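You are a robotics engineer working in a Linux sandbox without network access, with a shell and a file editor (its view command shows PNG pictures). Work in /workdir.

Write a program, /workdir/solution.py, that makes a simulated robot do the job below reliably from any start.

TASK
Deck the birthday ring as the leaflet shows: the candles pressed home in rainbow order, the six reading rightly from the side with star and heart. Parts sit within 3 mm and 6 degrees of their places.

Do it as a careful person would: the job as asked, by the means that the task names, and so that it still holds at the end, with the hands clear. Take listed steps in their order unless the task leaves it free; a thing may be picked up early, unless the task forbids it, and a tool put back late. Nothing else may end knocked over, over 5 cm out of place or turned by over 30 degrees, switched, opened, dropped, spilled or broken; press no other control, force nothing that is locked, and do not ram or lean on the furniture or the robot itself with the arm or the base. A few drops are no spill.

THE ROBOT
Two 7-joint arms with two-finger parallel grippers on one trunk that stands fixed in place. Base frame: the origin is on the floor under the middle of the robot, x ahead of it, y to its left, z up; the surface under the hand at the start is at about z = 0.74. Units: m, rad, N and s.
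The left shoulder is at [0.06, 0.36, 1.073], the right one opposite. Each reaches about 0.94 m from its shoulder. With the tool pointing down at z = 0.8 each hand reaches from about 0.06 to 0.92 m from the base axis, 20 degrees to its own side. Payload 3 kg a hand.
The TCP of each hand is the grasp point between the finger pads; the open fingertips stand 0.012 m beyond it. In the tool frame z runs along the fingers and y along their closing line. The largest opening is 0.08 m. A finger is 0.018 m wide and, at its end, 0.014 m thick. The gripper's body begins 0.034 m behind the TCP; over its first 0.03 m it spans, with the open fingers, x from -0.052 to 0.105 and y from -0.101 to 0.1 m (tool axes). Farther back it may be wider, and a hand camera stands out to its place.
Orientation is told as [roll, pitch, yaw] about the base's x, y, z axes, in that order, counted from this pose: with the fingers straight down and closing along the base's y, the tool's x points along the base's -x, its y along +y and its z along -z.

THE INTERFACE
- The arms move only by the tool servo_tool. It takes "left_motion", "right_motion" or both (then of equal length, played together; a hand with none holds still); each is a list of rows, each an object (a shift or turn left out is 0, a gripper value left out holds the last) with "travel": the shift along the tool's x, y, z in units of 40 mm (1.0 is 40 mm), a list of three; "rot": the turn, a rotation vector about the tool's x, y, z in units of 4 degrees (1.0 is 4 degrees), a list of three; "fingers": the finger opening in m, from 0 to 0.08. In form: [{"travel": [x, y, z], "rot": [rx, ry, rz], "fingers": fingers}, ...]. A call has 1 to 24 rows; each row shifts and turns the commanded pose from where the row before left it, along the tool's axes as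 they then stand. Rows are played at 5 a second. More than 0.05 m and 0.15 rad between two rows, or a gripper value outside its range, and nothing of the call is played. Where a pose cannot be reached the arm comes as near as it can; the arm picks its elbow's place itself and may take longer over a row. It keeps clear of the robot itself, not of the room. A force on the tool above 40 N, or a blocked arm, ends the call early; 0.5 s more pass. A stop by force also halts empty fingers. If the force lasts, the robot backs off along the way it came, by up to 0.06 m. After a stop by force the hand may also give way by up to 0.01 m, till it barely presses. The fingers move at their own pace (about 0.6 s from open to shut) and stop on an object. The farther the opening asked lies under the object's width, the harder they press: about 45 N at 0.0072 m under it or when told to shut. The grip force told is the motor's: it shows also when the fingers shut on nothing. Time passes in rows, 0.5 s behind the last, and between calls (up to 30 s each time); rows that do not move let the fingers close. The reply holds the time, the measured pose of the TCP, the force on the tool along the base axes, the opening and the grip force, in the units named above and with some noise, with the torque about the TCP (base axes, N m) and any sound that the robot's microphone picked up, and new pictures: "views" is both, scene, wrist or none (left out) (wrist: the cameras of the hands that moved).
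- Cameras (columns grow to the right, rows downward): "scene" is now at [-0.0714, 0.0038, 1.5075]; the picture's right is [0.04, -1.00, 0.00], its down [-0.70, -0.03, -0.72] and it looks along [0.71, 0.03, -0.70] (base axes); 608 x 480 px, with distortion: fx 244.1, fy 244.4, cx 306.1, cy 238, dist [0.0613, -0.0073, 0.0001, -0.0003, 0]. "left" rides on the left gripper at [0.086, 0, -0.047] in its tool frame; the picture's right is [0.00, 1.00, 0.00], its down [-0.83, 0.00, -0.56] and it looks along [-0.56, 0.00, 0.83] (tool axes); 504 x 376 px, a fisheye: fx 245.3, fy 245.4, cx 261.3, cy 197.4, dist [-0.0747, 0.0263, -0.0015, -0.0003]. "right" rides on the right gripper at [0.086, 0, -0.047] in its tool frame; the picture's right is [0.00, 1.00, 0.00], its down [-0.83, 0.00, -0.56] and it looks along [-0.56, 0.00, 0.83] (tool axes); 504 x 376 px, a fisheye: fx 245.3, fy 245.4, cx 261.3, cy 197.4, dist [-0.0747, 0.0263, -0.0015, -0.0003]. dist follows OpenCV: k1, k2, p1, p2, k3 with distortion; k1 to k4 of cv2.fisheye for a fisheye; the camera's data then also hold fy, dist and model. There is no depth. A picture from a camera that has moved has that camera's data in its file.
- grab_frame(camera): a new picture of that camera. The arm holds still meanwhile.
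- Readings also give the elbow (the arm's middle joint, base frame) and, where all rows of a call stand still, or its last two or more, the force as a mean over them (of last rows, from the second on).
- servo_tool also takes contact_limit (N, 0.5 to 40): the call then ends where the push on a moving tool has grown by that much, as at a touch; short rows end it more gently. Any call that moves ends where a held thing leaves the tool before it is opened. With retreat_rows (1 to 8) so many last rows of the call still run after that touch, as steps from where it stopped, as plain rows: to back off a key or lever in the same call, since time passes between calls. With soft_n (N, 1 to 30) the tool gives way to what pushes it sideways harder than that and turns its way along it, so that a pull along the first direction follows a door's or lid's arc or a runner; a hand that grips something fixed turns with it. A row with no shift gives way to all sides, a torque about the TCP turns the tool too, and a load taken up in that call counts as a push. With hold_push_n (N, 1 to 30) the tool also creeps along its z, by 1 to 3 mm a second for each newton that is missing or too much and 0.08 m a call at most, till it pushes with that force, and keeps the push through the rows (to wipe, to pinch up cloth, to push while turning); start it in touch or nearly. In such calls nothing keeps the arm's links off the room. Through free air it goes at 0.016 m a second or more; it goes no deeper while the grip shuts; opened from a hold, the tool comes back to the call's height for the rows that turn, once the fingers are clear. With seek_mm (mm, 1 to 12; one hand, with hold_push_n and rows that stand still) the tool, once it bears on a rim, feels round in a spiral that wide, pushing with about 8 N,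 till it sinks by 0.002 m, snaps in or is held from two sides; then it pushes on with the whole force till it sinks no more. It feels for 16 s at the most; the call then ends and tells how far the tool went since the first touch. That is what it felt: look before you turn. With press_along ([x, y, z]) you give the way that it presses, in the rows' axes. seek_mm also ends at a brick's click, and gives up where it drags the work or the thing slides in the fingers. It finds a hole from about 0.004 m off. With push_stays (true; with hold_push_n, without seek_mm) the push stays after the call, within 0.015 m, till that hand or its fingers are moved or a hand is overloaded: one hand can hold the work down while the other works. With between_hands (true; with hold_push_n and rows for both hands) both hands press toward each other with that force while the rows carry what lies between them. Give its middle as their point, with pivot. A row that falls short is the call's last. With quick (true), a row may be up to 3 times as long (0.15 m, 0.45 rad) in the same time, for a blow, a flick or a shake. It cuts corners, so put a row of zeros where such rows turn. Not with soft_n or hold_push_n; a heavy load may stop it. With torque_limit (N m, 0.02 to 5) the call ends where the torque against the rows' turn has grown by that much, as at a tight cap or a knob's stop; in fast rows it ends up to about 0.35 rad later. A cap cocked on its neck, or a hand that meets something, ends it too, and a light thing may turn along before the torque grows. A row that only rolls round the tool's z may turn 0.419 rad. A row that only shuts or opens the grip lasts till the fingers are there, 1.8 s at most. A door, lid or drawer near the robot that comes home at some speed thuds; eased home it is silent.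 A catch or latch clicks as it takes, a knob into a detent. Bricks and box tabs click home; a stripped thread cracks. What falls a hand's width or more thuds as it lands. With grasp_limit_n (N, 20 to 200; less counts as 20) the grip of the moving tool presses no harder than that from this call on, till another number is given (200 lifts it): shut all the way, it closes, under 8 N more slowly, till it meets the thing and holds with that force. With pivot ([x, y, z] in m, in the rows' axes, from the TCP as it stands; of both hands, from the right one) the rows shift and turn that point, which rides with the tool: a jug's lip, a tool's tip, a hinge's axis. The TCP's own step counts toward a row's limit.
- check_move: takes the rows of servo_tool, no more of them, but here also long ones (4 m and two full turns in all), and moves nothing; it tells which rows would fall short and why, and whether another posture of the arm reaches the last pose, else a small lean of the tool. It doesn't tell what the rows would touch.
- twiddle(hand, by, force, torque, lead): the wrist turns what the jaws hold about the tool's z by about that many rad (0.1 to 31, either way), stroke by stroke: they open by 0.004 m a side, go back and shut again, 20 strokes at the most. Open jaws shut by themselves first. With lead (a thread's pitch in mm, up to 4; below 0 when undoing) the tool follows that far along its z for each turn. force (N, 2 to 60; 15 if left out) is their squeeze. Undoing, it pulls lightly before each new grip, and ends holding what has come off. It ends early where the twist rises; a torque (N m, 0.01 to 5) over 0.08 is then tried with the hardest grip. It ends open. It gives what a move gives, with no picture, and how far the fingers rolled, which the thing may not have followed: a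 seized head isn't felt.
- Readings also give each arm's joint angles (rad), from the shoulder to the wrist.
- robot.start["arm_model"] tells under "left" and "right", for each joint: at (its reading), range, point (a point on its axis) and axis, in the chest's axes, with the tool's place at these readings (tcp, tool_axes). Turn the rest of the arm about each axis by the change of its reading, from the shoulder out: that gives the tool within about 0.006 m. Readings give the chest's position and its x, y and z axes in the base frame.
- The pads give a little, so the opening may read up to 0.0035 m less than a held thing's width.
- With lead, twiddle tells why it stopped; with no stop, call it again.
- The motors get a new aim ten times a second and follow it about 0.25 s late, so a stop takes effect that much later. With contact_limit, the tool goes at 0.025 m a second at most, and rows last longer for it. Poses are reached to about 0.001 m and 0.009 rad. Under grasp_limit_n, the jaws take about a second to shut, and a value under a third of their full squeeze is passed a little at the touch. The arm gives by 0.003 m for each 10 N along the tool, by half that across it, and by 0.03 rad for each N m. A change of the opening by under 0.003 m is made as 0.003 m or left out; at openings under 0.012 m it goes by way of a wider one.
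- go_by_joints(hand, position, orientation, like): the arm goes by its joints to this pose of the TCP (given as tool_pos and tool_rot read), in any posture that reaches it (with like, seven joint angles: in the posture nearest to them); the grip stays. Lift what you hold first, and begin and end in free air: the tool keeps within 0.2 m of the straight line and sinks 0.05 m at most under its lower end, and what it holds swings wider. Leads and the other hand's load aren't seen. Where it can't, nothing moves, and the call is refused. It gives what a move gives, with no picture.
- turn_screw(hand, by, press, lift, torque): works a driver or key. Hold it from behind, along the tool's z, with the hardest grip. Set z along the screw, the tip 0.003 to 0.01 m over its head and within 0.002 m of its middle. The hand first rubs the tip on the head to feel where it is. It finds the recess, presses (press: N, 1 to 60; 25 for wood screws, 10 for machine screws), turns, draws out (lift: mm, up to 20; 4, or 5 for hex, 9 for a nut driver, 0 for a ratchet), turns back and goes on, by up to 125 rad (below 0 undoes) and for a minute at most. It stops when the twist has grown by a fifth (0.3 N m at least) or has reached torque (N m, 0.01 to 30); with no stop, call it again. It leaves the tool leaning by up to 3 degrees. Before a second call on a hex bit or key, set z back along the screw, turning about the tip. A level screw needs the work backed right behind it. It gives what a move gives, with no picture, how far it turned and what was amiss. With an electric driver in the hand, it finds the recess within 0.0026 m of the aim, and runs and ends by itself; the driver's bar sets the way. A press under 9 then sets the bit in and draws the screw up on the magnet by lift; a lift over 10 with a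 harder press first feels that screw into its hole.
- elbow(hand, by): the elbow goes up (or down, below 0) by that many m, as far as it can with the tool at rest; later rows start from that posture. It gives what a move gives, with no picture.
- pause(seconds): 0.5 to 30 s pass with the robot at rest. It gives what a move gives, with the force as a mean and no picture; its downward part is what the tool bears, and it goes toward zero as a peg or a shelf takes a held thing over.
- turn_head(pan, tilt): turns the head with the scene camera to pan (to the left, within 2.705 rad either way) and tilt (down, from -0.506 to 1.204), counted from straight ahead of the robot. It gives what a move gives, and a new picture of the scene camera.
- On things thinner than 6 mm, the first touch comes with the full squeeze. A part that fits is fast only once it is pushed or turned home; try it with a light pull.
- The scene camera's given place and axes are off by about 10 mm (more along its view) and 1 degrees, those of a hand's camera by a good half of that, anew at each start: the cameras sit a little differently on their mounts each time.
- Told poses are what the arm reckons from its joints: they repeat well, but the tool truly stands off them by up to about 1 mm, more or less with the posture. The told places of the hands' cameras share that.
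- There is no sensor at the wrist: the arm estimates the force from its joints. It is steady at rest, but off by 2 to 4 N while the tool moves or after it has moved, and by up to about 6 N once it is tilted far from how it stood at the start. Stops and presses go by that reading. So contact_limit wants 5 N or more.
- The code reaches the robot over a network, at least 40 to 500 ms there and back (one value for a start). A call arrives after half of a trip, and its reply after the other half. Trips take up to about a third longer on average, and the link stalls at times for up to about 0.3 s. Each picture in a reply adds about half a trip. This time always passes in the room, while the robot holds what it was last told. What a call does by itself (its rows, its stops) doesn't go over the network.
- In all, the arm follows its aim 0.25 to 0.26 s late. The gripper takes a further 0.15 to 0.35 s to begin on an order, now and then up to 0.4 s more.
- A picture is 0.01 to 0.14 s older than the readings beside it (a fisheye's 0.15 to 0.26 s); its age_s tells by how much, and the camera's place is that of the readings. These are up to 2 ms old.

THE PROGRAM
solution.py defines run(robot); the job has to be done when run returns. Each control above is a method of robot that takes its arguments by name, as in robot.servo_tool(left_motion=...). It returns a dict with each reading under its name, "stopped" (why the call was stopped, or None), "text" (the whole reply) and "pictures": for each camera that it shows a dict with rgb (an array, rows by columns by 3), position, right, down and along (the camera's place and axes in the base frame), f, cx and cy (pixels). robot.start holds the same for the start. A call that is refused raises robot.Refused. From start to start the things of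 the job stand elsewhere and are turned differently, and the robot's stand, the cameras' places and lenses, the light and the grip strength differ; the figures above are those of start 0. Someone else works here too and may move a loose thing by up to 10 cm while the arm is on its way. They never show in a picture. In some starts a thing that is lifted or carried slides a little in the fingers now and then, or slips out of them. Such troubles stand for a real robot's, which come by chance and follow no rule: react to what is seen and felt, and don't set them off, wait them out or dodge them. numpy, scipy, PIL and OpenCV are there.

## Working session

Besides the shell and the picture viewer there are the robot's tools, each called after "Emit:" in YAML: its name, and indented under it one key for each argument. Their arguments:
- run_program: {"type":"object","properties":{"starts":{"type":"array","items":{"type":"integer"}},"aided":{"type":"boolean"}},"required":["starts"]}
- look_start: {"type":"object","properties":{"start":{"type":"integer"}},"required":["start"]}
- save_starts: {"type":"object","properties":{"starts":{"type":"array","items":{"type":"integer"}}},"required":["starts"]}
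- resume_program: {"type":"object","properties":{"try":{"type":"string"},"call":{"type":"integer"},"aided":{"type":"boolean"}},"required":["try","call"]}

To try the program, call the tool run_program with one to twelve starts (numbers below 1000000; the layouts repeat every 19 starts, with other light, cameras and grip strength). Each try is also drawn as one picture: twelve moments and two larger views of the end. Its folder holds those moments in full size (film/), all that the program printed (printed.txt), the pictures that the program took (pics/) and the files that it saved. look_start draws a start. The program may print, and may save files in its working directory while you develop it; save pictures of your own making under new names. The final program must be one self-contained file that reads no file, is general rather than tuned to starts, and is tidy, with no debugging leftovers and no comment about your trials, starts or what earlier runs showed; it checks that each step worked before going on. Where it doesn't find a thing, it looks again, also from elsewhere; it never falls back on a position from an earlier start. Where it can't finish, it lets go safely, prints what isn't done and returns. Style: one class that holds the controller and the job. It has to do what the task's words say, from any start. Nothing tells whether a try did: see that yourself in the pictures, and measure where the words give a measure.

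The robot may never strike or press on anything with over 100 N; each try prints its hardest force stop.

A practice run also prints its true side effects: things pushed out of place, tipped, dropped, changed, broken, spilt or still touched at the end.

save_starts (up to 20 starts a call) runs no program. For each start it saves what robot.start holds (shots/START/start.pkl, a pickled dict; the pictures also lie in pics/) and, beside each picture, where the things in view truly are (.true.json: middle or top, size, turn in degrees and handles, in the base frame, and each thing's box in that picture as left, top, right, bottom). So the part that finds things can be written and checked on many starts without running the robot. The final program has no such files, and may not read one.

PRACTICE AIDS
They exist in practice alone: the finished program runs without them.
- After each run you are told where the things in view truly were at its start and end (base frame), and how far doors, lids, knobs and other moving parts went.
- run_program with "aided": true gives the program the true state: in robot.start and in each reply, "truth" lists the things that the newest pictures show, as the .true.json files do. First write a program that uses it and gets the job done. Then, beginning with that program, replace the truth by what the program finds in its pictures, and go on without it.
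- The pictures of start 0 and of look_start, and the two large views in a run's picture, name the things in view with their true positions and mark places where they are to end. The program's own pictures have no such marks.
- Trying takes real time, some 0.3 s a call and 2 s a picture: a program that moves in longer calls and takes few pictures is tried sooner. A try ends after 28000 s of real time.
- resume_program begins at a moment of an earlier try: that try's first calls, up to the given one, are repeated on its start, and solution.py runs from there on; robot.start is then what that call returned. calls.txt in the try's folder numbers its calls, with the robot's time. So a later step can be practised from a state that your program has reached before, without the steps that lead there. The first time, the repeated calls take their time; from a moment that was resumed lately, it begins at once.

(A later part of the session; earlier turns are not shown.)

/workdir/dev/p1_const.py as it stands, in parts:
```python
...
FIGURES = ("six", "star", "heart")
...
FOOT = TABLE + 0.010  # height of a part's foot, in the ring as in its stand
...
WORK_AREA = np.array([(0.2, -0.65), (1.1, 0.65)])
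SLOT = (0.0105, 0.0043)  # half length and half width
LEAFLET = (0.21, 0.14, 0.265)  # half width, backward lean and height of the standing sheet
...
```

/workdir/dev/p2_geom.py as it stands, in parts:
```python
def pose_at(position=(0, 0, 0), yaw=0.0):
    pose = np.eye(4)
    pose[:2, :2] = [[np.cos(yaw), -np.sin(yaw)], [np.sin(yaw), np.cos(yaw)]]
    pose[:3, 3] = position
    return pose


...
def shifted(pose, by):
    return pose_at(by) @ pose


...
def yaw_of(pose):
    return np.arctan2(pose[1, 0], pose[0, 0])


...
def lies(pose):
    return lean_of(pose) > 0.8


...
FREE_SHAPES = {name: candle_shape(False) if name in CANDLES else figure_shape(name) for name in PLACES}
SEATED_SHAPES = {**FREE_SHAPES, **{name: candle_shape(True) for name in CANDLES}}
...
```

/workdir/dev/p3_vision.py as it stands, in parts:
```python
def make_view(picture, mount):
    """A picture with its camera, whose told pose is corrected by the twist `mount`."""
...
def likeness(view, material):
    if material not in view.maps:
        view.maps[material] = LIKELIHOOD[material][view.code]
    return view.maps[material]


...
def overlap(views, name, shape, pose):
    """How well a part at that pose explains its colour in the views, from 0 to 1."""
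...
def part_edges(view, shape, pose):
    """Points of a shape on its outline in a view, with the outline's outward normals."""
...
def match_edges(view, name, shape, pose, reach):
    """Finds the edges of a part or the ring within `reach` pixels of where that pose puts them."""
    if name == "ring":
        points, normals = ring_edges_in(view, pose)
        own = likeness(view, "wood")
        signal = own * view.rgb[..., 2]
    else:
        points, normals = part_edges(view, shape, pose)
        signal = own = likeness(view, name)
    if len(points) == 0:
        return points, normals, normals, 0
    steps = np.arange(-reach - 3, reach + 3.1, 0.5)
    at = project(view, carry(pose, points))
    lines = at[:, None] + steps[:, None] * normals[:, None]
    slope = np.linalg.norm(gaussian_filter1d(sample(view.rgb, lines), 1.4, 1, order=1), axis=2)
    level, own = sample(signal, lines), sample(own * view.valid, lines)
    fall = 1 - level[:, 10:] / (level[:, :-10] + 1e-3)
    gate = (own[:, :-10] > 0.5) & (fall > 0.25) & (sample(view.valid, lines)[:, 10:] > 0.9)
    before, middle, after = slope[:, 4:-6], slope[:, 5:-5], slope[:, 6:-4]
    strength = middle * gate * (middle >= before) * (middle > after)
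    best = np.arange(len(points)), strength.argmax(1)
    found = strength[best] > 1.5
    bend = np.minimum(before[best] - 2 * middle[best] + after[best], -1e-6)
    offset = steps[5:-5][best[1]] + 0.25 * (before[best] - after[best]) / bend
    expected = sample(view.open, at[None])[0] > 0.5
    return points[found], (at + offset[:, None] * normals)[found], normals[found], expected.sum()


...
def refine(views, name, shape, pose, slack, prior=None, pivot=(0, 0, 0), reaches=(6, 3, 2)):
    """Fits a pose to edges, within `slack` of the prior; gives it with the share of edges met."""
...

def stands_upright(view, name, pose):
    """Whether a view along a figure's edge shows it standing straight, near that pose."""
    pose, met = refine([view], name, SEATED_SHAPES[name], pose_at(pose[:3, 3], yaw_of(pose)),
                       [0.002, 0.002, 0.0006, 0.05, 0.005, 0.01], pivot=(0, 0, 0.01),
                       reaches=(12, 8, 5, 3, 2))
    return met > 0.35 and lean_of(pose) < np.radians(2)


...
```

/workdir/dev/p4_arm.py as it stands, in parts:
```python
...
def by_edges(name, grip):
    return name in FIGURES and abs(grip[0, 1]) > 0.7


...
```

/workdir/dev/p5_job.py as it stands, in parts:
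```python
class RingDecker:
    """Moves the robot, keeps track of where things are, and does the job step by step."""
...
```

View /workdir/v/a.png

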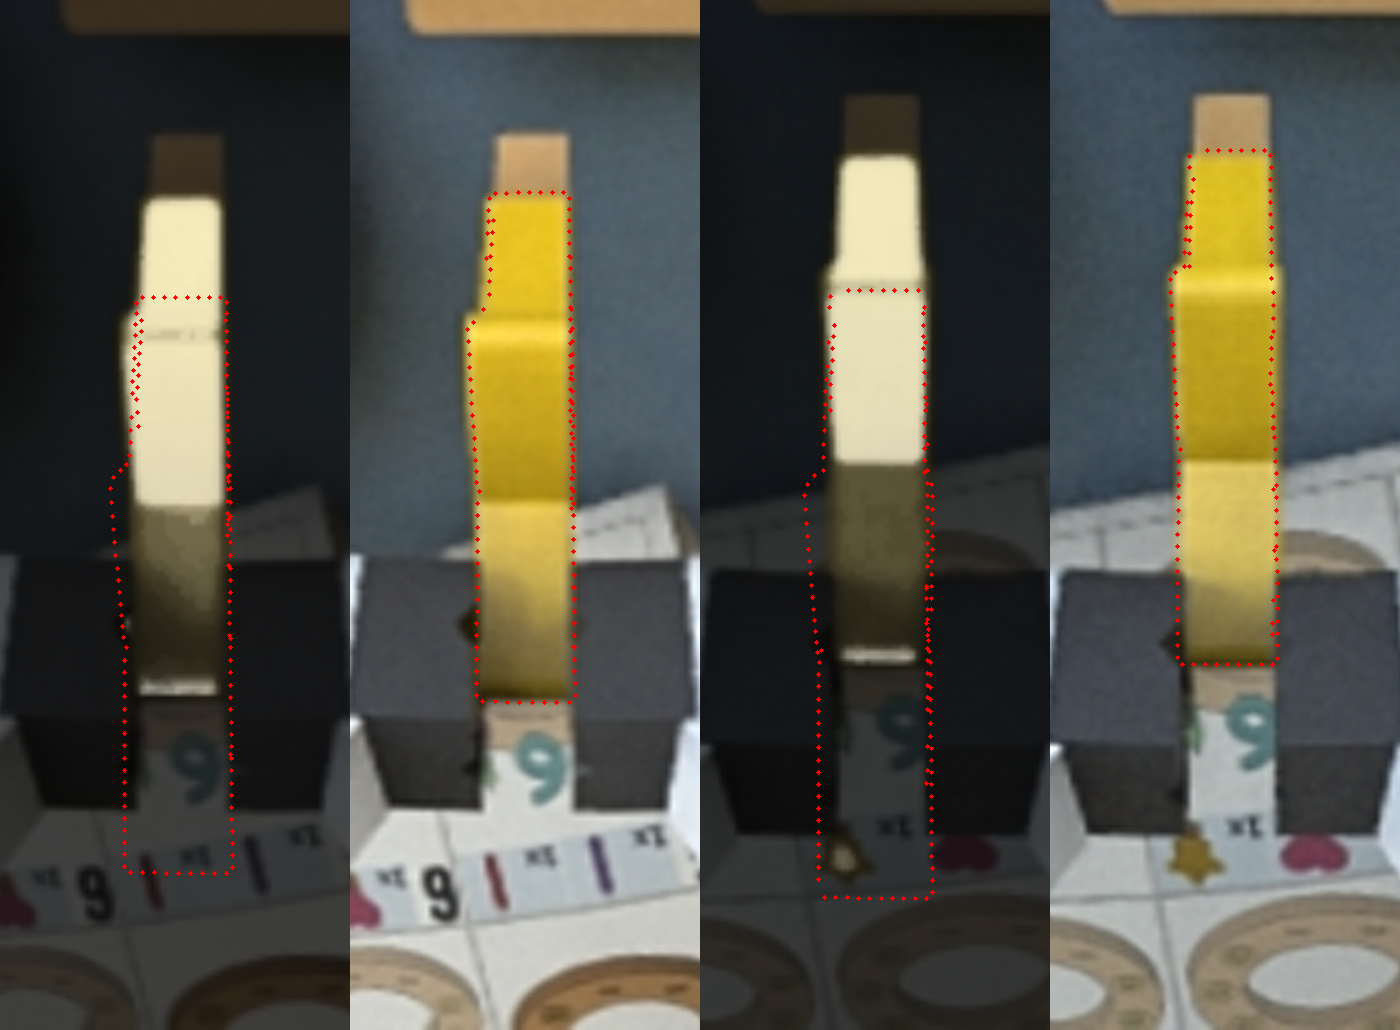

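```bash
cd /workdir && python3 - <<'EOF'
def sub(f,a,b,n=1):
    s=open(f).read(); assert s.count(a)==n,(f,a,s.count(a)); open(f,'w').write(s.replace(a,b))
f='dev/p3_vision.py'
sub(f,'''        points, normals = part_edges(view, shape, pose)
        signal = own = likeness(view, name)
''','''        points, normals = part_edges(view, shape, pose)
        signal = own = likeness(view, name)
        eye = (np.linalg.inv(pose) @ view.pose)[:3, 3]
        if name in FIGURES and 0.001 < abs(eye[1]) - HALF_THICKNESS < 0.15 * np.linalg.norm(eye):
            # A face seen at a grazing angle mirrors its surroundings, so its outline is left out.
            shown = points[:, 1] * np.sign(eye[1]) < 0.9 * HALF_THICKNESS
            points, normals = points[shown], normals[shown]
''')
sub(f,'''    found = strength[best] > 1.5
''','''    found = strength[best] > np.maximum(1.5, WEAK * slope.max(1) * (name != "ring"))
''')
sub('dev/p1_const.py','''SLOT = (0.0105''','''HALF_THICKNESS = 0.004  # of a figure
WEAK = 0.35
SLOT = (0.0105''')
EOF
cat > /tmp/picks.py <<'EOF'
"""Collects, from the aided logs, each pick: name, survey pose, last look, gripped look, later held looks."""
import pickle,glob,re
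def tool(e):
    d=RingDecker(SimpleNamespace(start=e['reply'])); d.hand=e['hand']; return d.tool
def picks(pat):
    for d in sorted(glob.glob(pat)):
        try: L=pickle.load(open(d+'/log.pkl','rb')); T=open(d+'/trace.txt').read().split('\n')
        except Exception: continue
        cur=None
        for l in T:
            s=l.strip()
            if s.startswith('TRANSFER'): cur=[s.split()[1],[]]
            m=re.search(r' pic(\d+)',s)
            if m and cur: cur[1].append(L[int(m.group(1))])
            if s.startswith('transfer'):
                if len(cur[1])>=3: yield d[-11:],cur[0],cur[1]
                cur=None
def view(e): return make_view(e['reply']['pictures'][e['hand']],e['mount'])
EOF
cat > /tmp/t5.py <<'EOF'
exec(open('/workdir/dev/lib.py').read()); exec(open('/tmp/picks.py').read())
R={}
for pat in ('runs/01[235]_*','runs/020_*'):
  for d,name,E in picks(pat):
    if name not in FIGURES or lies(E[0]['parts'][name]): continue
    sv=E[0]['parts'][name]; out=[]
    v0,v1=view(E[0]),view(E[1]); ax=tool(E[0])[:3,0].copy(); ax[2]=0; ax/=np.linalg.norm(ax)
    for WEAK,HALF_THICKNESS,zs in ((0,1,6e-4),(0,.004,6e-4),(.35,.004,6e-4),(.35,.004,1e-4)):
        p0=refine([v0],name,SEATED_SHAPES[name],pose_at([*sv[:2,3],FOOT+0.0003],yaw_of(sv)),[.01,.01,zs,.005,.005,.1],pivot=(0,0,.01),reaches=(8,5,3,2))
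        p1=refine([v1],name,SEATED_SHAPES[name],pose_at([*p0[0][:2,3],FOOT+0.0003],yaw_of(p0[0])),[.002,.002,zs,.005,.005,.1],pivot=(0,0,.01),reaches=(8,5,3,2))
        r=[1000*(p[0]-sv)[:3,3]@ax for p in (p0,p1)]; R.setdefault((WEAK,HALF_THICKNESS,zs),[]).append(r)
        out.append('%5.1f %5.1f m%.2f %.2f'%(*r,p0[1],p1[1]))
    print(d,'%-5s'%name,' | '.join(out))
for k,r in R.items(): r=np.array(r); print(k,'mean',r.mean(0),'sd',r.std(0),'diff',(r[:,1]-r[:,0]).mean().round(2),(r[:,1]-r[:,0]).std().round(2))
EOF
python3 /tmp/t5.py
```

```text
012_start11 six    -0.4   0.4 m0.67 0.87 |  -0.4   0.4 m0.67 0.87 |  -0.4   0.4 m0.67 0.88 |  -0.4   0.6 m0.66 0.90
012_start11 heart   0.4   0.8 m0.82 0.91 |   0.4   0.8 m0.82 0.91 |   0.4   0.8 m0.82 0.91 |   0.2   0.5 m0.82 0.78
012_start11 star    0.2  -0.1 m0.44 0.59 |   0.2  -0.1 m0.44 0.59 |   0.2  -0.1 m0.44 0.60 |   0.1  -0.6 m0.44 0.67
/012_start5 six    -0.5   0.3 m0.74 0.84 |  -0.5   0.3 m0.74 0.84 |  -0.5   0.8 m0.74 0.81 |  -0.7   0.5 m0.72 0.81
/012_start5 heart  -0.7  -0.5 m0.84 0.84 |  -0.7  -0.5 m0.84 0.84 |  -0.7  -0.5 m0.84 0.84 |  -0.7  -1.0 m0.85 0.84
/012_start5 star    0.4   0.0 m0.47 0.65 |   0.4   0.0 m0.47 0.65 |   0.4  -0.5 m0.47 0.69 |   0.2  -0.4 m0.46 0.69
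/013_start0 six    -1.1  -0.8 m0.86 0.92 |  -1.1  -0.8 m0.86 0.92 |  -1.1  -0.8 m0.85 0.92 |  -1.3  -1.1 m0.85 0.89
/013_start0 heart   0.3  -0.0 m0.82 0.86 |   0.3   0.0 m0.82 0.90 |   0.3   0.0 m0.82 0.90 |   0.2  -0.4 m0.82 0.81
/013_start0 star   -1.5  -2.0 m0.43 0.65 |  -1.5  -2.0 m0.45 0.64 |  -1.5  -2.0 m0.45 0.64 |  -1.6  -2.0 m0.43 0.66
/013_start1 six     0.3   1.0 m0.83 0.80 |   0.3   1.0 m0.83 0.80 |   0.3   0.9 m0.84 0.83 |   0.2   2.0 m0.85 0.79
/013_start1 heart   0.1  -0.3 m0.70 0.92 |   0.1  -0.3 m0.70 0.92 |   0.1  -0.3 m0.69 0.92 |   0.0  -0.4 m0.70 0.91
/013_start1 heart  -0.0  -0.5 m0.84 0.75 |  -0.0  -0.5 m0.84 0.75 |  -0.0  -0.4 m0.84 0.74 |  -0.2  -0.5 m0.84 0.73
013_start14 six    -0.4   0.2 m0.70 0.79 |  -0.4   0.2 m0.70 0.79 |  -0.4   0.2 m0.70 0.79 |  -0.6   0.6 m0.71 0.88
/013_start4 six    -0.7  -0.7 m0.85 0.88 |  -0.7  -0.7 m0.85 0.88 |  -0.7  -0.4 m0.84 0.89 |  -0.6  -1.0 m0.84 0.87
/013_start4 six    -1.4   0.9 m0.62 0.78 |  -1.4   0.9 m0.62 0.78 |  -1.4   1.0 m0.63 0.85 |  -1.4   1.6 m0.63 0.84
/013_start4 heart  -1.1  -0.6 m0.88 0.83 |  -1.1  -0.6 m0.88 0.83 |  -1.1  -0.6 m0.88 0.83 |  -1.4  -1.0 m0.87 0.80
/013_start4 star   -0.3  -1.1 m0.50 0.67 |  -0.3  -0.9 m0.50 0.61 |  -0.3  -0.9 m0.50 0.60 |  -0.4  -1.2 m0.50 0.60
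/013_start7 six     0.2   0.0 m0.86 0.81 |   0.2  -1.1 m0.86 0.77 |   0.2  -1.0 m0.86 0.77 |   0.2  -1.3 m0.86 0.79
/013_start7 heart  -0.3  -0.7 m0.87 0.87 |  -0.4  -0.7 m0.77 0.80 |  -0.4  -0.7 m0.77 0.80 |  -0.3  -0.6 m0.75 0.80
/013_start7 star    0.3   0.6 m0.50 0.71 |   0.3   0.1 m0.46 0.73 |   0.3   0.1 m0.47 0.73 |   0.3   0.1 m0.47 0.71
/013_start8 six     0.2  -0.2 m0.70 0.82 |   0.2  -0.2 m0.70 0.82 |   0.2  -0.2 m0.68 0.82 |   0.1  -0.0 m0.70 0.82
/013_start8 star    0.8  -0.3 m0.55 0.78 |   0.7  -0.5 m0.49 0.72 |   0.7  -0.5 m0.50 0.70 |   0.6  -0.4 m0.51 0.70
/013_start8 heart  -0.2  -0.5 m0.82 0.89 |  -0.2  -0.5 m0.73 0.89 |  -0.2  -0.5 m0.73 0.89 |  -0.1  -0.6 m0.73 0.88
/015_start1 six    -0.7   0.1 m0.85 0.77 |  -0.7   0.1 m0.85 0.77 |  -0.7   0.4 m0.85 0.75 |  -1.2   0.5 m0.86 0.77
015_start14 six    -0.6  -0.0 m0.65 0.84 |  -0.6  -0.0 m0.65 0.84 |  -0.6   0.1 m0.65 0.89 |  -0.7  -0.0 m0.68 0.88
015_start14 star   -0.2  -0.2 m0.50 0.71 |  -0.2  -0.2 m0.50 0.71 |  -0.2  -0.2 m0.50 0.71 |  -0.4  -0.8 m0.50 0.64
015_start14 heart   0.3   0.6 m0.83 0.88 |   0.3   0.6 m0.83 0.88 |   0.3   0.6 m0.83 0.88 |   0.1  -0.1 m0.82 0.84
/020_start1 six    -0.1  -0.4 m0.83 0.78 |  -0.1  -0.4 m0.83 0.78 |  -0.1  -0.4 m0.82 0.78 |  -0.6  -0.9 m0.81 0.78
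/020_start1 heart  -0.4  -0.1 m0.81 0.88 |  -0.4  -0.1 m0.81 0.88 |  -0.4  -0.1 m0.81 0.88 |  -0.5  -0.5 m0.81 0.84
/020_start1 star   -0.3  -0.9 m0.47 0.55 |  -0.3  -0.9 m0.47 0.55 |  -0.3  -0.9 m0.47 0.60 |  -0.5  -1.2 m0.45 0.56
/020_start1 star   -0.2  -1.4 m0.48 0.54 |  -0.2  -1.4 m0.48 0.54 |  -0.1  -1.3 m0.48 0.52 |  -0.2  -1.5 m0.47 0.54
020_start10 six    -0.5  -1.3 m0.84 0.83 |  -0.7  -1.7 m0.78 0.76 |  -0.7  -1.7 m0.78 0.76 |  -0.6  -1.8 m0.79 0.75
020_start10 heart  -0.1  -0.7 m0.82 0.73 |  -0.0  -0.6 m0.72 0.79 |  -0.0  -0.6 m0.72 0.79 |  -0.1  -0.7 m0.72 0.79
020_start10 star    0.0  -0.8 m0.50 0.62 |  -0.0  -0.9 m0.43 0.61 |  -0.0  -0.9 m0.45 0.61 |  -0.1  -1.0 m0.45 0.62
020_start14 six    -0.6   0.1 m0.68 0.93 |  -0.6   0.1 m0.68 0.93 |  -0.6   0.0 m0.68 0.92 |  -1.3   0.3 m0.70 0.94
/020_start3 six    -0.4  -2.7 m0.77 0.76 |  -0.6  -2.7 m0.78 0.79 |  -0.6  -2.7 m0.78 0.78 |  -0.8  -2.9 m0.79 0.78
/020_start3 heart   0.2   0.2 m0.83 0.94 |   0.2   0.2 m0.83 0.94 |   0.2   0.2 m0.83 0.94 |   0.1  -0.3 m0.82 0.91
/020_start3 star    0.0  -0.5 m0.71 0.65 |   0.0  -0.5 m0.71 0.65 |   0.0  -0.5 m0.71 0.65 |  -0.1  -1.0 m0.71 0.64
/020_start3 star    0.0  -0.5 m0.72 0.65 |   0.0  -0.5 m0.72 0.65 |   0.0  -0.5 m0.72 0.65 |  -0.1  -1.0 m0.71 0.64
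/020_start6 six    -1.1  -1.6 m0.80 0.88 |  -0.9  -1.6 m0.79 0.88 |  -0.9  -1.6 m0.79 0.88 |  -1.0  -2.0 m0.79 0.88
/020_start6 heart  -0.5  -0.8 m0.88 0.92 |  -0.5  -0.8 m0.88 0.92 |  -0.5  -0.8 m0.88 0.92 |  -0.6  -1.3 m0.88 0.90
/020_start6 star   -0.5  -0.9 m0.56 0.68 |  -0.5  -0.9 m0.56 0.68 |  -0.5  -0.9 m0.56 0.69 |  -0.6  -1.1 m0.54 0.68
/020_start9 six     0.4   1.4 m0.80 0.87 |   0.4   1.4 m0.80 0.87 |   0.4   1.1 m0.80 0.85 |   0.4   1.0 m0.80 0.82
/020_start9 heart   0.7   2.1 m0.82 0.78 |   0.7   2.1 m0.82 0.78 |   0.7   2.1 m0.82 0.79 |   0.5   1.9 m0.82 0.79
/020_start9 star    0.3   0.4 m0.64 0.53 |   0.3   0.4 m0.64 0.53 |   0.7   0.5 m0.60 0.50 |   0.6   0.4 m0.60 0.52
(0, 1, 0.0006) mean [-0.21 -0.27] sd [0.52 0.85] diff -0.05 0.75
(0, 0.004, 0.0006) mean [-0.22 -0.31] sd [0.51 0.86] diff -0.08 0.77
(0.35, 0.004, 0.0006) mean [-0.22 -0.3 ] sd [0.53 0.85] diff -0.08 0.79
(0.35, 0.004, 0.0001) mean [-0.33 -0.46] sd [0.56 0.99] diff -0.13 0.98
```

```bash
cd /workdir && python3 - <<'EOF'
def sub(f,a,b,n=1):
    s=open(f).read(); assert s.count(a)==n,(f,a,s.count(a)); open(f,'w').write(s.replace(a,b))
f='dev/p3_vision.py'
sub(f,'''    found = strength[best] > np.maximum(1.5, WEAK * slope.max(1) * (name != "ring"))
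''','''    found = strength[best] > 1.5
''')
sub('dev/p1_const.py','WEAK = 0.35\n','')
sub(f,'''def stands_upright(''','''def fit_held(view, name, tool, held, give, slides=(0,)):
    """A held part's pose in the tool's frame, after one of these slides, and its share of edges met.

    A figure between flat pads shows only its edge, from which little but its place across is sure.
    """
    grip, shape = np.linalg.inv(held), FREE_SHAPES[name]
    along = 1e-5 if name in FIGURES and not by_edges(name, grip) else 1
    slack = [along * give, give, along * give / 3, 0.006, along * 0.006, 1e-4]
    fits = []
    for slide in slides:
        pose, met = refine([view], name, shape, shifted(tool @ held, [0, 0, -slide]), slack,
                           pivot=grip[:3, 3], reaches=(4, 2) if give < 0.001 else (8, 5, 3, 2))
        fits.append((met + overlap([view], name, shape, pose) + 0.08 * (abs(slide) < 1e-4), met, pose))
    _, met, pose = max(fits, key=lambda fit: fit[0])
    return np.linalg.inv(tool) @ pose, met


def stands_upright(''')
EOF
cat > /tmp/t6.py <<'EOF'
exec(open('/workdir/dev/lib.py').read()); exec(open('/tmp/picks.py').read())
S=np.arange(-0.004,0.033,0.002); R={}
for pat in ('runs/01[235]_*','runs/020_*'):
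  for d,name,E in picks(pat):
    if (name in FIGURES)!=(sys.argv[1]=='f') or lies(E[0]['parts'][name]): continue
    E=[e for i,e in enumerate(E) if i<2 or (e['held'] is not None and e['reply'][e['hand']+'_width']<0.02)][:5]
    if len(E)<3 or E[1]['reply'][E[1]['hand']+'_width']>0.02: continue
    V=[view(e) for e in E]; out=[]
    for HALF_THICKNESS in (1,.004) if name in FIGURES else (1,):
        pose=E[1]['parts'][name]; T=tool(E[1])
        if name in FIGURES: pose=pose@pose_at(yaw=(yaw_of(T)-yaw_of(pose)+np.pi/2)%np.pi-np.pi/2)
        h0=np.linalg.inv(T)@pose
        h,m=fit_held(V[1],name,T,h0,0.002); o='%4.1f,%4.1f m%.2f'%(*(1000*(h-h0)[:2,3]),m); h1=h; ys=[]
        for i,(e,v) in enumerate(zip(E[2:],V[2:])):
            t=time.time(); h,m=fit_held(v,name,tool(e),h,0.0006,S if i<2 else (0,)); t=time.time()-t
            x=1000*(h-h1)[:3,3]; o+=' (%4.1f %4.1f %4.1f m%.2f)'%(*x,m); ys.append(x[1])
            if i==0: t0=t
        R.setdefault(HALF_THICKNESS,[]).append(ys[-1]); out.append(o)
    print(d,'%-6s'%name,' | '.join(out),'%.1fs'%t0)
for k,r in R.items(): print(k,np.std(r))
EOF
python3 /tmp/t6.py f | cut -c1-215
```

```text
012_start11 six     0.0,-0.1 m0.75 (-0.0  0.4  0.0 m0.70) (-0.0  0.9  0.0 m0.79) (-0.0  0.8  0.0 m0.81) |  0.0,-0.1 m0.75 (-0.0  0.4  0.0 m0.70) (-0.0  0.9  0.0 m0.79) (-0.0  0.8  0.0 m0.81) 0.3s
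012_start11 heart   0.0,-0.3 m0.82 ( 0.0 -0.5 -0.0 m0.80) ( 0.0 -0.3 -0.0 m0.69) ( 0.0 -0.2 -0.0 m0.81) |  0.0,-0.3 m0.82 ( 0.0 -0.5 -0.0 m0.80) ( 0.0 -0.3 -0.0 m0.69) ( 0.0 -0.2 -0.0 m0.81) 0.2s
012_start11 star   -0.0,-0.2 m0.46 (-0.2 -0.2 -2.0 m0.52) (-0.2  0.0 -2.0 m0.55) (-0.2 -0.1 -2.0 m0.61) | -0.0,-0.2 m0.46 (-0.2 -0.2 -2.0 m0.52) (-0.2  0.0 -2.0 m0.55) (-0.2 -0.1 -2.0 m0.61) 0.2s
/012_start5 six     0.0,-0.7 m0.71 (-0.0  0.3  0.0 m0.64) ( 0.0  0.3 -0.0 m0.77) ( 0.0  0.3 -0.0 m0.82) |  0.0,-0.7 m0.71 (-0.0  0.3  0.0 m0.64) ( 0.0  0.3 -0.0 m0.77) ( 0.0  0.3 -0.0 m0.82) 0.3s
/012_start5 heart   0.0,-0.1 m0.78 ( 0.0  0.0 -0.0 m0.81) (-0.0 -0.5 -0.0 m0.80) (-0.0 -0.4 -0.0 m0.80) |  0.0,-0.1 m0.78 ( 0.0  0.0 -0.0 m0.81) (-0.0 -0.5 -0.0 m0.80) (-0.0 -0.4 -0.0 m0.80) 0.2s
/012_start5 star    0.0, 0.0 m0.65 (-0.0  0.1 -0.0 m0.65) (-0.0 -0.2  0.0 m0.82) ( 0.0 -0.5  0.0 m0.80) |  0.0, 0.0 m0.65 (-0.0  0.1 -0.0 m0.65) (-0.0 -0.2  0.0 m0.82) ( 0.0 -0.5  0.0 m0.80) 0.2s
/013_start0 six     0.0, 1.4 m0.84 ( 0.0  0.5 -0.0 m0.86) ( 0.0 -0.3 -4.0 m0.79) ( 0.0 -0.4 -4.0 m0.82) |  0.0, 1.4 m0.84 ( 0.0  0.5 -0.0 m0.86) ( 0.0 -0.3 -4.0 m0.79) ( 0.0 -0.4 -4.0 m0.82) 0.4s
/013_start0 heart   0.0, 2.6 m0.80 ( 0.0  0.1 -0.0 m0.70) ( 0.0  0.4 -0.0 m0.71) (-0.0  0.4 -0.0 m0.71) |  0.0, 2.6 m0.80 ( 0.0  0.1 -0.0 m0.70) ( 0.0  0.4 -0.0 m0.71) (-0.0  0.4 -0.0 m0.71) 0.2s
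/013_start0 star   -0.0, 2.1 m0.61 (-0.0 -0.1 -0.0 m0.61) ( 0.0 -0.2  0.0 m0.58) ( 0.0 -0.2  0.0 m0.49) | -0.0, 2.1 m0.61 (-0.0 -0.1 -0.0 m0.61) ( 0.0 -0.2  0.0 m0.58) ( 0.0 -0.2  0.0 m0.49) 0.2s
/013_start1 six     0.0,-0.8 m0.71 (-0.0 -0.2 -0.0 m0.70) (-0.0 -0.3 -0.0 m0.73) (-0.0 -0.2 -0.0 m0.66) |  0.0,-0.8 m0.71 (-0.0 -0.2 -0.0 m0.70) (-0.0 -0.3 -0.0 m0.73) (-0.0 -0.2 -0.0 m0.66) 0.4s
/013_start1 heart  -0.0,-0.9 m0.82 ( 0.7  0.1  8.0 m0.88) | -0.0,-0.9 m0.82 ( 0.7  0.1  8.0 m0.88) 0.2s
/013_start1 heart   0.0,-1.0 m0.89 (-0.0 -0.1 -0.0 m0.77) (-0.0 -0.3 -0.0 m0.76) (-0.0 -0.3 -0.0 m0.83) |  0.0,-1.0 m0.89 (-0.0 -0.1 -0.0 m0.77) (-0.0 -0.3 -0.0 m0.76) (-0.0 -0.3 -0.0 m0.83) 0.2s
013_start14 six     0.0,-0.2 m0.75 ( 0.0 -1.1 -0.0 m0.63) (-0.0 -0.3  0.0 m0.61) (-0.0 -0.2  0.0 m0.64) |  0.0,-0.2 m0.75 ( 0.0 -1.1 -0.0 m0.63) (-0.0 -0.3  0.0 m0.61) (-0.0 -0.2  0.0 m0.64) 0.3s
/013_start4 six    -0.0,-0.9 m0.81 ( 0.0  0.2  0.0 m0.82) ( 0.0  0.1 -0.0 m0.80) ( 0.0  0.2  0.0 m0.80) | -0.0,-0.9 m0.81 ( 0.0  0.2  0.0 m0.82) ( 0.0  0.1 -0.0 m0.80) ( 0.0  0.2  0.0 m0.80) 0.4s
/013_start4 six     0.0,-0.1 m0.57 (-0.0  0.1  0.0 m0.57) (-0.0  0.2  0.0 m0.59) ( 0.0  0.0 -0.0 m0.54) |  0.0,-0.1 m0.57 (-0.0  0.1  0.0 m0.57) (-0.0  0.2  0.0 m0.59) ( 0.0  0.0 -0.0 m0.54) 0.4s
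/013_start4 heart   0.0, 0.5 m0.82 (-0.0 -0.2 -0.0 m0.78) (-0.0 -0.1  0.0 m0.80) ( 0.0  0.1 -0.0 m0.79) |  0.0, 0.5 m0.82 (-0.0 -0.2 -0.0 m0.78) (-0.0 -0.1  0.0 m0.80) ( 0.0  0.1 -0.0 m0.79) 0.2s
/013_start4 star   -0.0, 0.3 m0.48 (-0.0 -0.2 -0.0 m0.56) (-0.0 -0.5 -0.0 m0.55) ( 0.0 -0.2  0.0 m0.56) | -0.0, 0.3 m0.48 (-0.0 -0.2 -0.0 m0.56) (-0.0 -0.5 -0.0 m0.55) ( 0.0 -0.2  0.0 m0.56) 0.2s
/013_start7 six    -0.0,-0.2 m0.76 (-0.0  0.1 -0.0 m0.75) (-0.0  0.3  0.0 m0.70) (-0.0  0.4 -0.0 m0.73) |  0.0,-0.5 m0.74 (-0.0  0.3  0.0 m0.77) (-0.0  0.5  0.0 m0.77) ( 0.0  0.3  0.0 m0.68) 0.4s
/013_start7 heart  -0.0,-0.2 m0.88 ( 0.0 -0.1  0.0 m0.85) (-0.0  0.4 -0.0 m0.64) (-0.0  0.6 -0.0 m0.66) |  0.0,-0.3 m0.79 (-0.0 -0.0 -0.0 m0.76) (-0.0  0.5 -0.0 m0.55) (-0.0  0.6 -0.0 m0.55) 0.2s
/013_start7 star    0.0, 0.5 m0.67 (-0.0  0.3  0.0 m0.69) (-0.0  0.4  0.0 m0.63) (-0.0  0.8 -0.0 m0.63) |  0.0, 0.5 m0.58 (-0.0  0.4  0.0 m0.53) (-0.0  0.4  0.0 m0.64) (-0.0  0.8 -0.0 m0.66) 0.2s
/013_start8 six     0.0,-1.1 m0.73 (-0.0  0.3  0.0 m0.70) ( 0.0  0.6 -0.0 m0.72) ( 0.0  0.4 -0.0 m0.71) | -0.0,-1.6 m0.62 (-0.0 -0.1  0.0 m0.67) (-0.5  0.9  1.9 m0.66) (-0.5  0.8  1.9 m0.67) 0.3s
/013_start8 star    0.0,-0.8 m0.74 (-0.0  0.3 -0.0 m0.78) (-0.0  0.1 -0.0 m0.75) (-0.0 -0.3 -0.0 m0.75) |  0.0,-0.9 m0.62 (-0.0  0.4  0.0 m0.69) (-0.0  0.2 -0.0 m0.62) (-0.0 -0.0 -0.0 m0.65) 0.2s
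/013_start8 heart   0.0,-0.8 m0.80 (-0.0 -0.4  0.0 m0.86) (-0.0 -0.2 -0.0 m0.85) ( 0.0 -0.1  0.0 m0.77) |  0.0,-1.0 m0.75 (-0.0 -0.4 -0.0 m0.74) (-0.0 -0.2 -0.0 m0.72) (-0.0 -0.3 -0.0 m0.73) 0.2s
/015_start1 six    -0.0,-0.0 m0.71 (-0.0  0.2 -0.0 m0.70) ( 0.0  0.1  0.0 m0.79) (-0.0  0.4 -0.0 m0.71) | -0.0,-0.0 m0.71 (-0.0  0.2 -0.0 m0.70) ( 0.0  0.1  0.0 m0.79) (-0.0  0.4 -0.0 m0.71) 0.4s
015_start14 six     0.0, 0.1 m0.92 ( 0.0  0.2 -0.0 m0.73) (-0.0  0.6 -0.0 m0.75) (-0.0  0.8  0.0 m0.72) |  0.0, 0.1 m0.92 ( 0.0  0.2 -0.0 m0.73) (-0.0  0.6 -0.0 m0.75) (-0.0  0.8  0.0 m0.72) 0.3s
015_start14 star   -0.0,-0.1 m0.63 (-0.0  0.1  0.0 m0.65) (-0.0  0.1  0.0 m0.66) (-0.0  0.4  0.0 m0.62) | -0.0,-0.1 m0.63 (-0.0  0.1  0.0 m0.65) (-0.0  0.1  0.0 m0.66) (-0.0  0.4  0.0 m0.62) 0.2s
015_start14 heart  -0.0, 0.2 m0.83 ( 0.0 -0.2 -0.0 m0.88) (-0.0 -0.0 -0.0 m0.87) (-0.0  0.3  0.0 m0.89) | -0.0, 0.2 m0.83 ( 0.0 -0.2 -0.0 m0.88) (-0.0 -0.0 -0.0 m0.87) (-0.0  0.3  0.0 m0.89) 0.2s
/020_start1 six     0.0,-1.2 m0.78 ( 0.0 -0.4 -0.0 m0.77) (-0.4 -0.0 -4.0 m0.86) (-0.4 -0.1 -4.0 m0.84) |  0.0,-1.2 m0.78 ( 0.0 -0.4 -0.0 m0.77) (-0.4 -0.0 -4.0 m0.86) (-0.4 -0.1 -4.0 m0.84) 0.3s
/020_start1 heart   0.0,-0.9 m0.90 ( 0.0  0.0  0.0 m0.86) (-0.0  0.0 -0.0 m0.83) (-0.0 -0.2 -0.0 m0.84) |  0.0,-0.9 m0.90 ( 0.0  0.0  0.0 m0.86) (-0.0  0.0 -0.0 m0.83) (-0.0 -0.2 -0.0 m0.84) 0.2s
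/020_start1 star   -0.0,-0.5 m0.53 ( 0.1  0.1 20.0 m0.45) | -0.0,-0.5 m0.53 ( 0.1  0.1 20.0 m0.45) 0.2s
/020_start1 star   -0.0,-0.2 m0.53 (-0.0 -0.2 -0.0 m0.50) (-0.0 -0.1  0.0 m0.52) (-0.0  0.0 -0.0 m0.54) | -0.0,-0.2 m0.53 (-0.0 -0.2 -0.0 m0.50) (-0.0 -0.1  0.0 m0.52) (-0.0  0.0 -0.0 m0.54) 0.2s
020_start10 six     0.0,-0.4 m0.82 (-0.0  0.0 -0.0 m0.85) (-0.0  0.0 -0.0 m0.75) (-0.0 -0.1 -0.0 m0.80) |  0.0,-0.4 m0.71 (-0.2  0.1 -2.0 m0.79) (-0.2 -0.2 -2.0 m0.71) (-0.2 -0.3 -2.0 m0.78) 0.4s
020_start10 heart   0.0,-0.1 m0.59 ( 0.0  0.3 -0.0 m0.47) ( 0.0 -0.1 -0.0 m0.81) ( 0.0 -0.1 -0.0 m0.57) |  0.0,-0.1 m0.77 ( 0.0  0.3 -0.0 m0.54) ( 0.0 -0.1 -0.0 m0.89) ( 0.0  0.1 -0.0 m0.68) 0.2s
020_start10 star   -0.0, 0.0 m0.60 ( 0.0 -0.1 -0.0 m0.67) ( 0.0 -0.5 -0.0 m0.66) ( 0.0 -0.5 -0.0 m0.58) | -0.0, 0.1 m0.52 ( 0.0 -0.2  0.0 m0.63) ( 0.0 -0.6 -0.0 m0.55) ( 0.0 -0.4  0.0 m0.48) 0.2s
020_start14 six     0.0,-0.3 m0.83 (-0.0 -0.0  0.0 m0.00) |  0.0,-0.3 m0.83 (-0.0 -0.0  0.0 m0.00) 0.3s
/020_start3 six    -0.0, 0.5 m0.56 ( 0.0 -0.8 -0.0 m0.76) ( 0.0  0.1  0.0 m0.70) (-0.0  0.7  0.0 m0.61) |  0.0, 0.1 m0.70 ( 0.0 -0.1 -0.0 m0.81) (-0.0  0.3  0.0 m0.80) (-0.0  0.6  0.0 m0.72) 0.3s
/020_start3 heart  -0.0,-0.1 m0.93 (-0.0 -0.5  0.0 m0.85) (-0.0  0.3  0.0 m0.95) (-0.0  0.4  0.0 m0.90) | -0.0,-0.1 m0.93 (-0.0 -0.5  0.0 m0.85) (-0.0  0.3  0.0 m0.95) (-0.0  0.4  0.0 m0.90) 0.2s
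/020_start3 star   -0.0, 0.0 m0.61 (-0.0 -0.3 14.0 m0.51) | -0.0, 0.0 m0.61 (-0.0 -0.3 14.0 m0.51) 0.2s
/020_start3 star   -0.0, 0.0 m0.57 (-0.0 -0.0 -0.0 m0.61) (-0.0  0.3 -0.0 m0.77) ( 0.0  0.7 -0.0 m0.74) | -0.0, 0.0 m0.57 (-0.0 -0.0 -0.0 m0.61) (-0.0  0.3 -0.0 m0.77) ( 0.0  0.7 -0.0 m0.74) 0.2s
/020_start6 six    -0.0,-0.2 m0.83 ( 0.0  0.1  0.0 m0.82) (-0.0 -0.0 -0.0 m0.82) (-0.0 -0.3 -0.0 m0.82) | -0.0,-0.2 m0.83 ( 0.0  0.1  0.0 m0.82) (-0.0 -0.0 -0.0 m0.82) (-0.0 -0.3 -0.0 m0.82) 0.4s
/020_start6 heart   0.0, 0.3 m0.79 ( 0.0  0.0  0.0 m0.81) (-0.0 -0.4 -0.0 m0.79) ( 0.0 -0.1  0.0 m0.72) |  0.0, 0.3 m0.79 ( 0.0  0.0  0.0 m0.81) (-0.0 -0.4 -0.0 m0.79) ( 0.0 -0.1  0.0 m0.72) 0.2s
/020_start6 star    0.0, 0.7 m0.66 (-0.0 -0.0  0.0 m0.57) ( 0.0 -0.6 -0.0 m0.75) ( 0.0 -0.3 -0.0 m0.72) |  0.0, 0.7 m0.66 (-0.0 -0.0  0.0 m0.57) ( 0.0 -0.6 -0.0 m0.76) (-0.0 -0.3 -0.0 m0.72) 0.2s
/020_start9 six    -0.0,-0.7 m0.67 (-0.0 -0.4 -0.0 m0.72) ( 0.0  0.5  0.0 m0.87) ( 0.0  0.4  0.0 m0.82) | -0.0,-0.7 m0.67 (-0.0 -0.4 -0.0 m0.72) ( 0.0  0.5  0.0 m0.87) ( 0.0  0.4  0.0 m0.82) 0.4s
/020_start9 heart   0.0,-1.1 m0.78 (-0.0 -0.0 -0.0 m0.73) (-0.0  0.4  0.0 m0.75) (-0.0  0.7  0.0 m0.71) |  0.0,-1.1 m0.78 (-0.0 -0.0 -0.0 m0.73) (-0.0  0.4  0.0 m0.75) (-0.0  0.7  0.0 m0.71) 0.2s
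/020_start9 star    0.0,-1.7 m0.42 (-0.0  0.1  0.0 m0.36) (-0.0  0.9  0.0 m0.60) (-0.0  1.1  0.0 m0.60) |  0.0,-1.7 m0.42 (-0.0  0.1  0.0 m0.36) (-0.0  0.9  0.0 m0.60) (-0.0  1.1  0.0 m0.60) 0.2s
1 0.4008754748948531
0.004 0.40021771878271734
```

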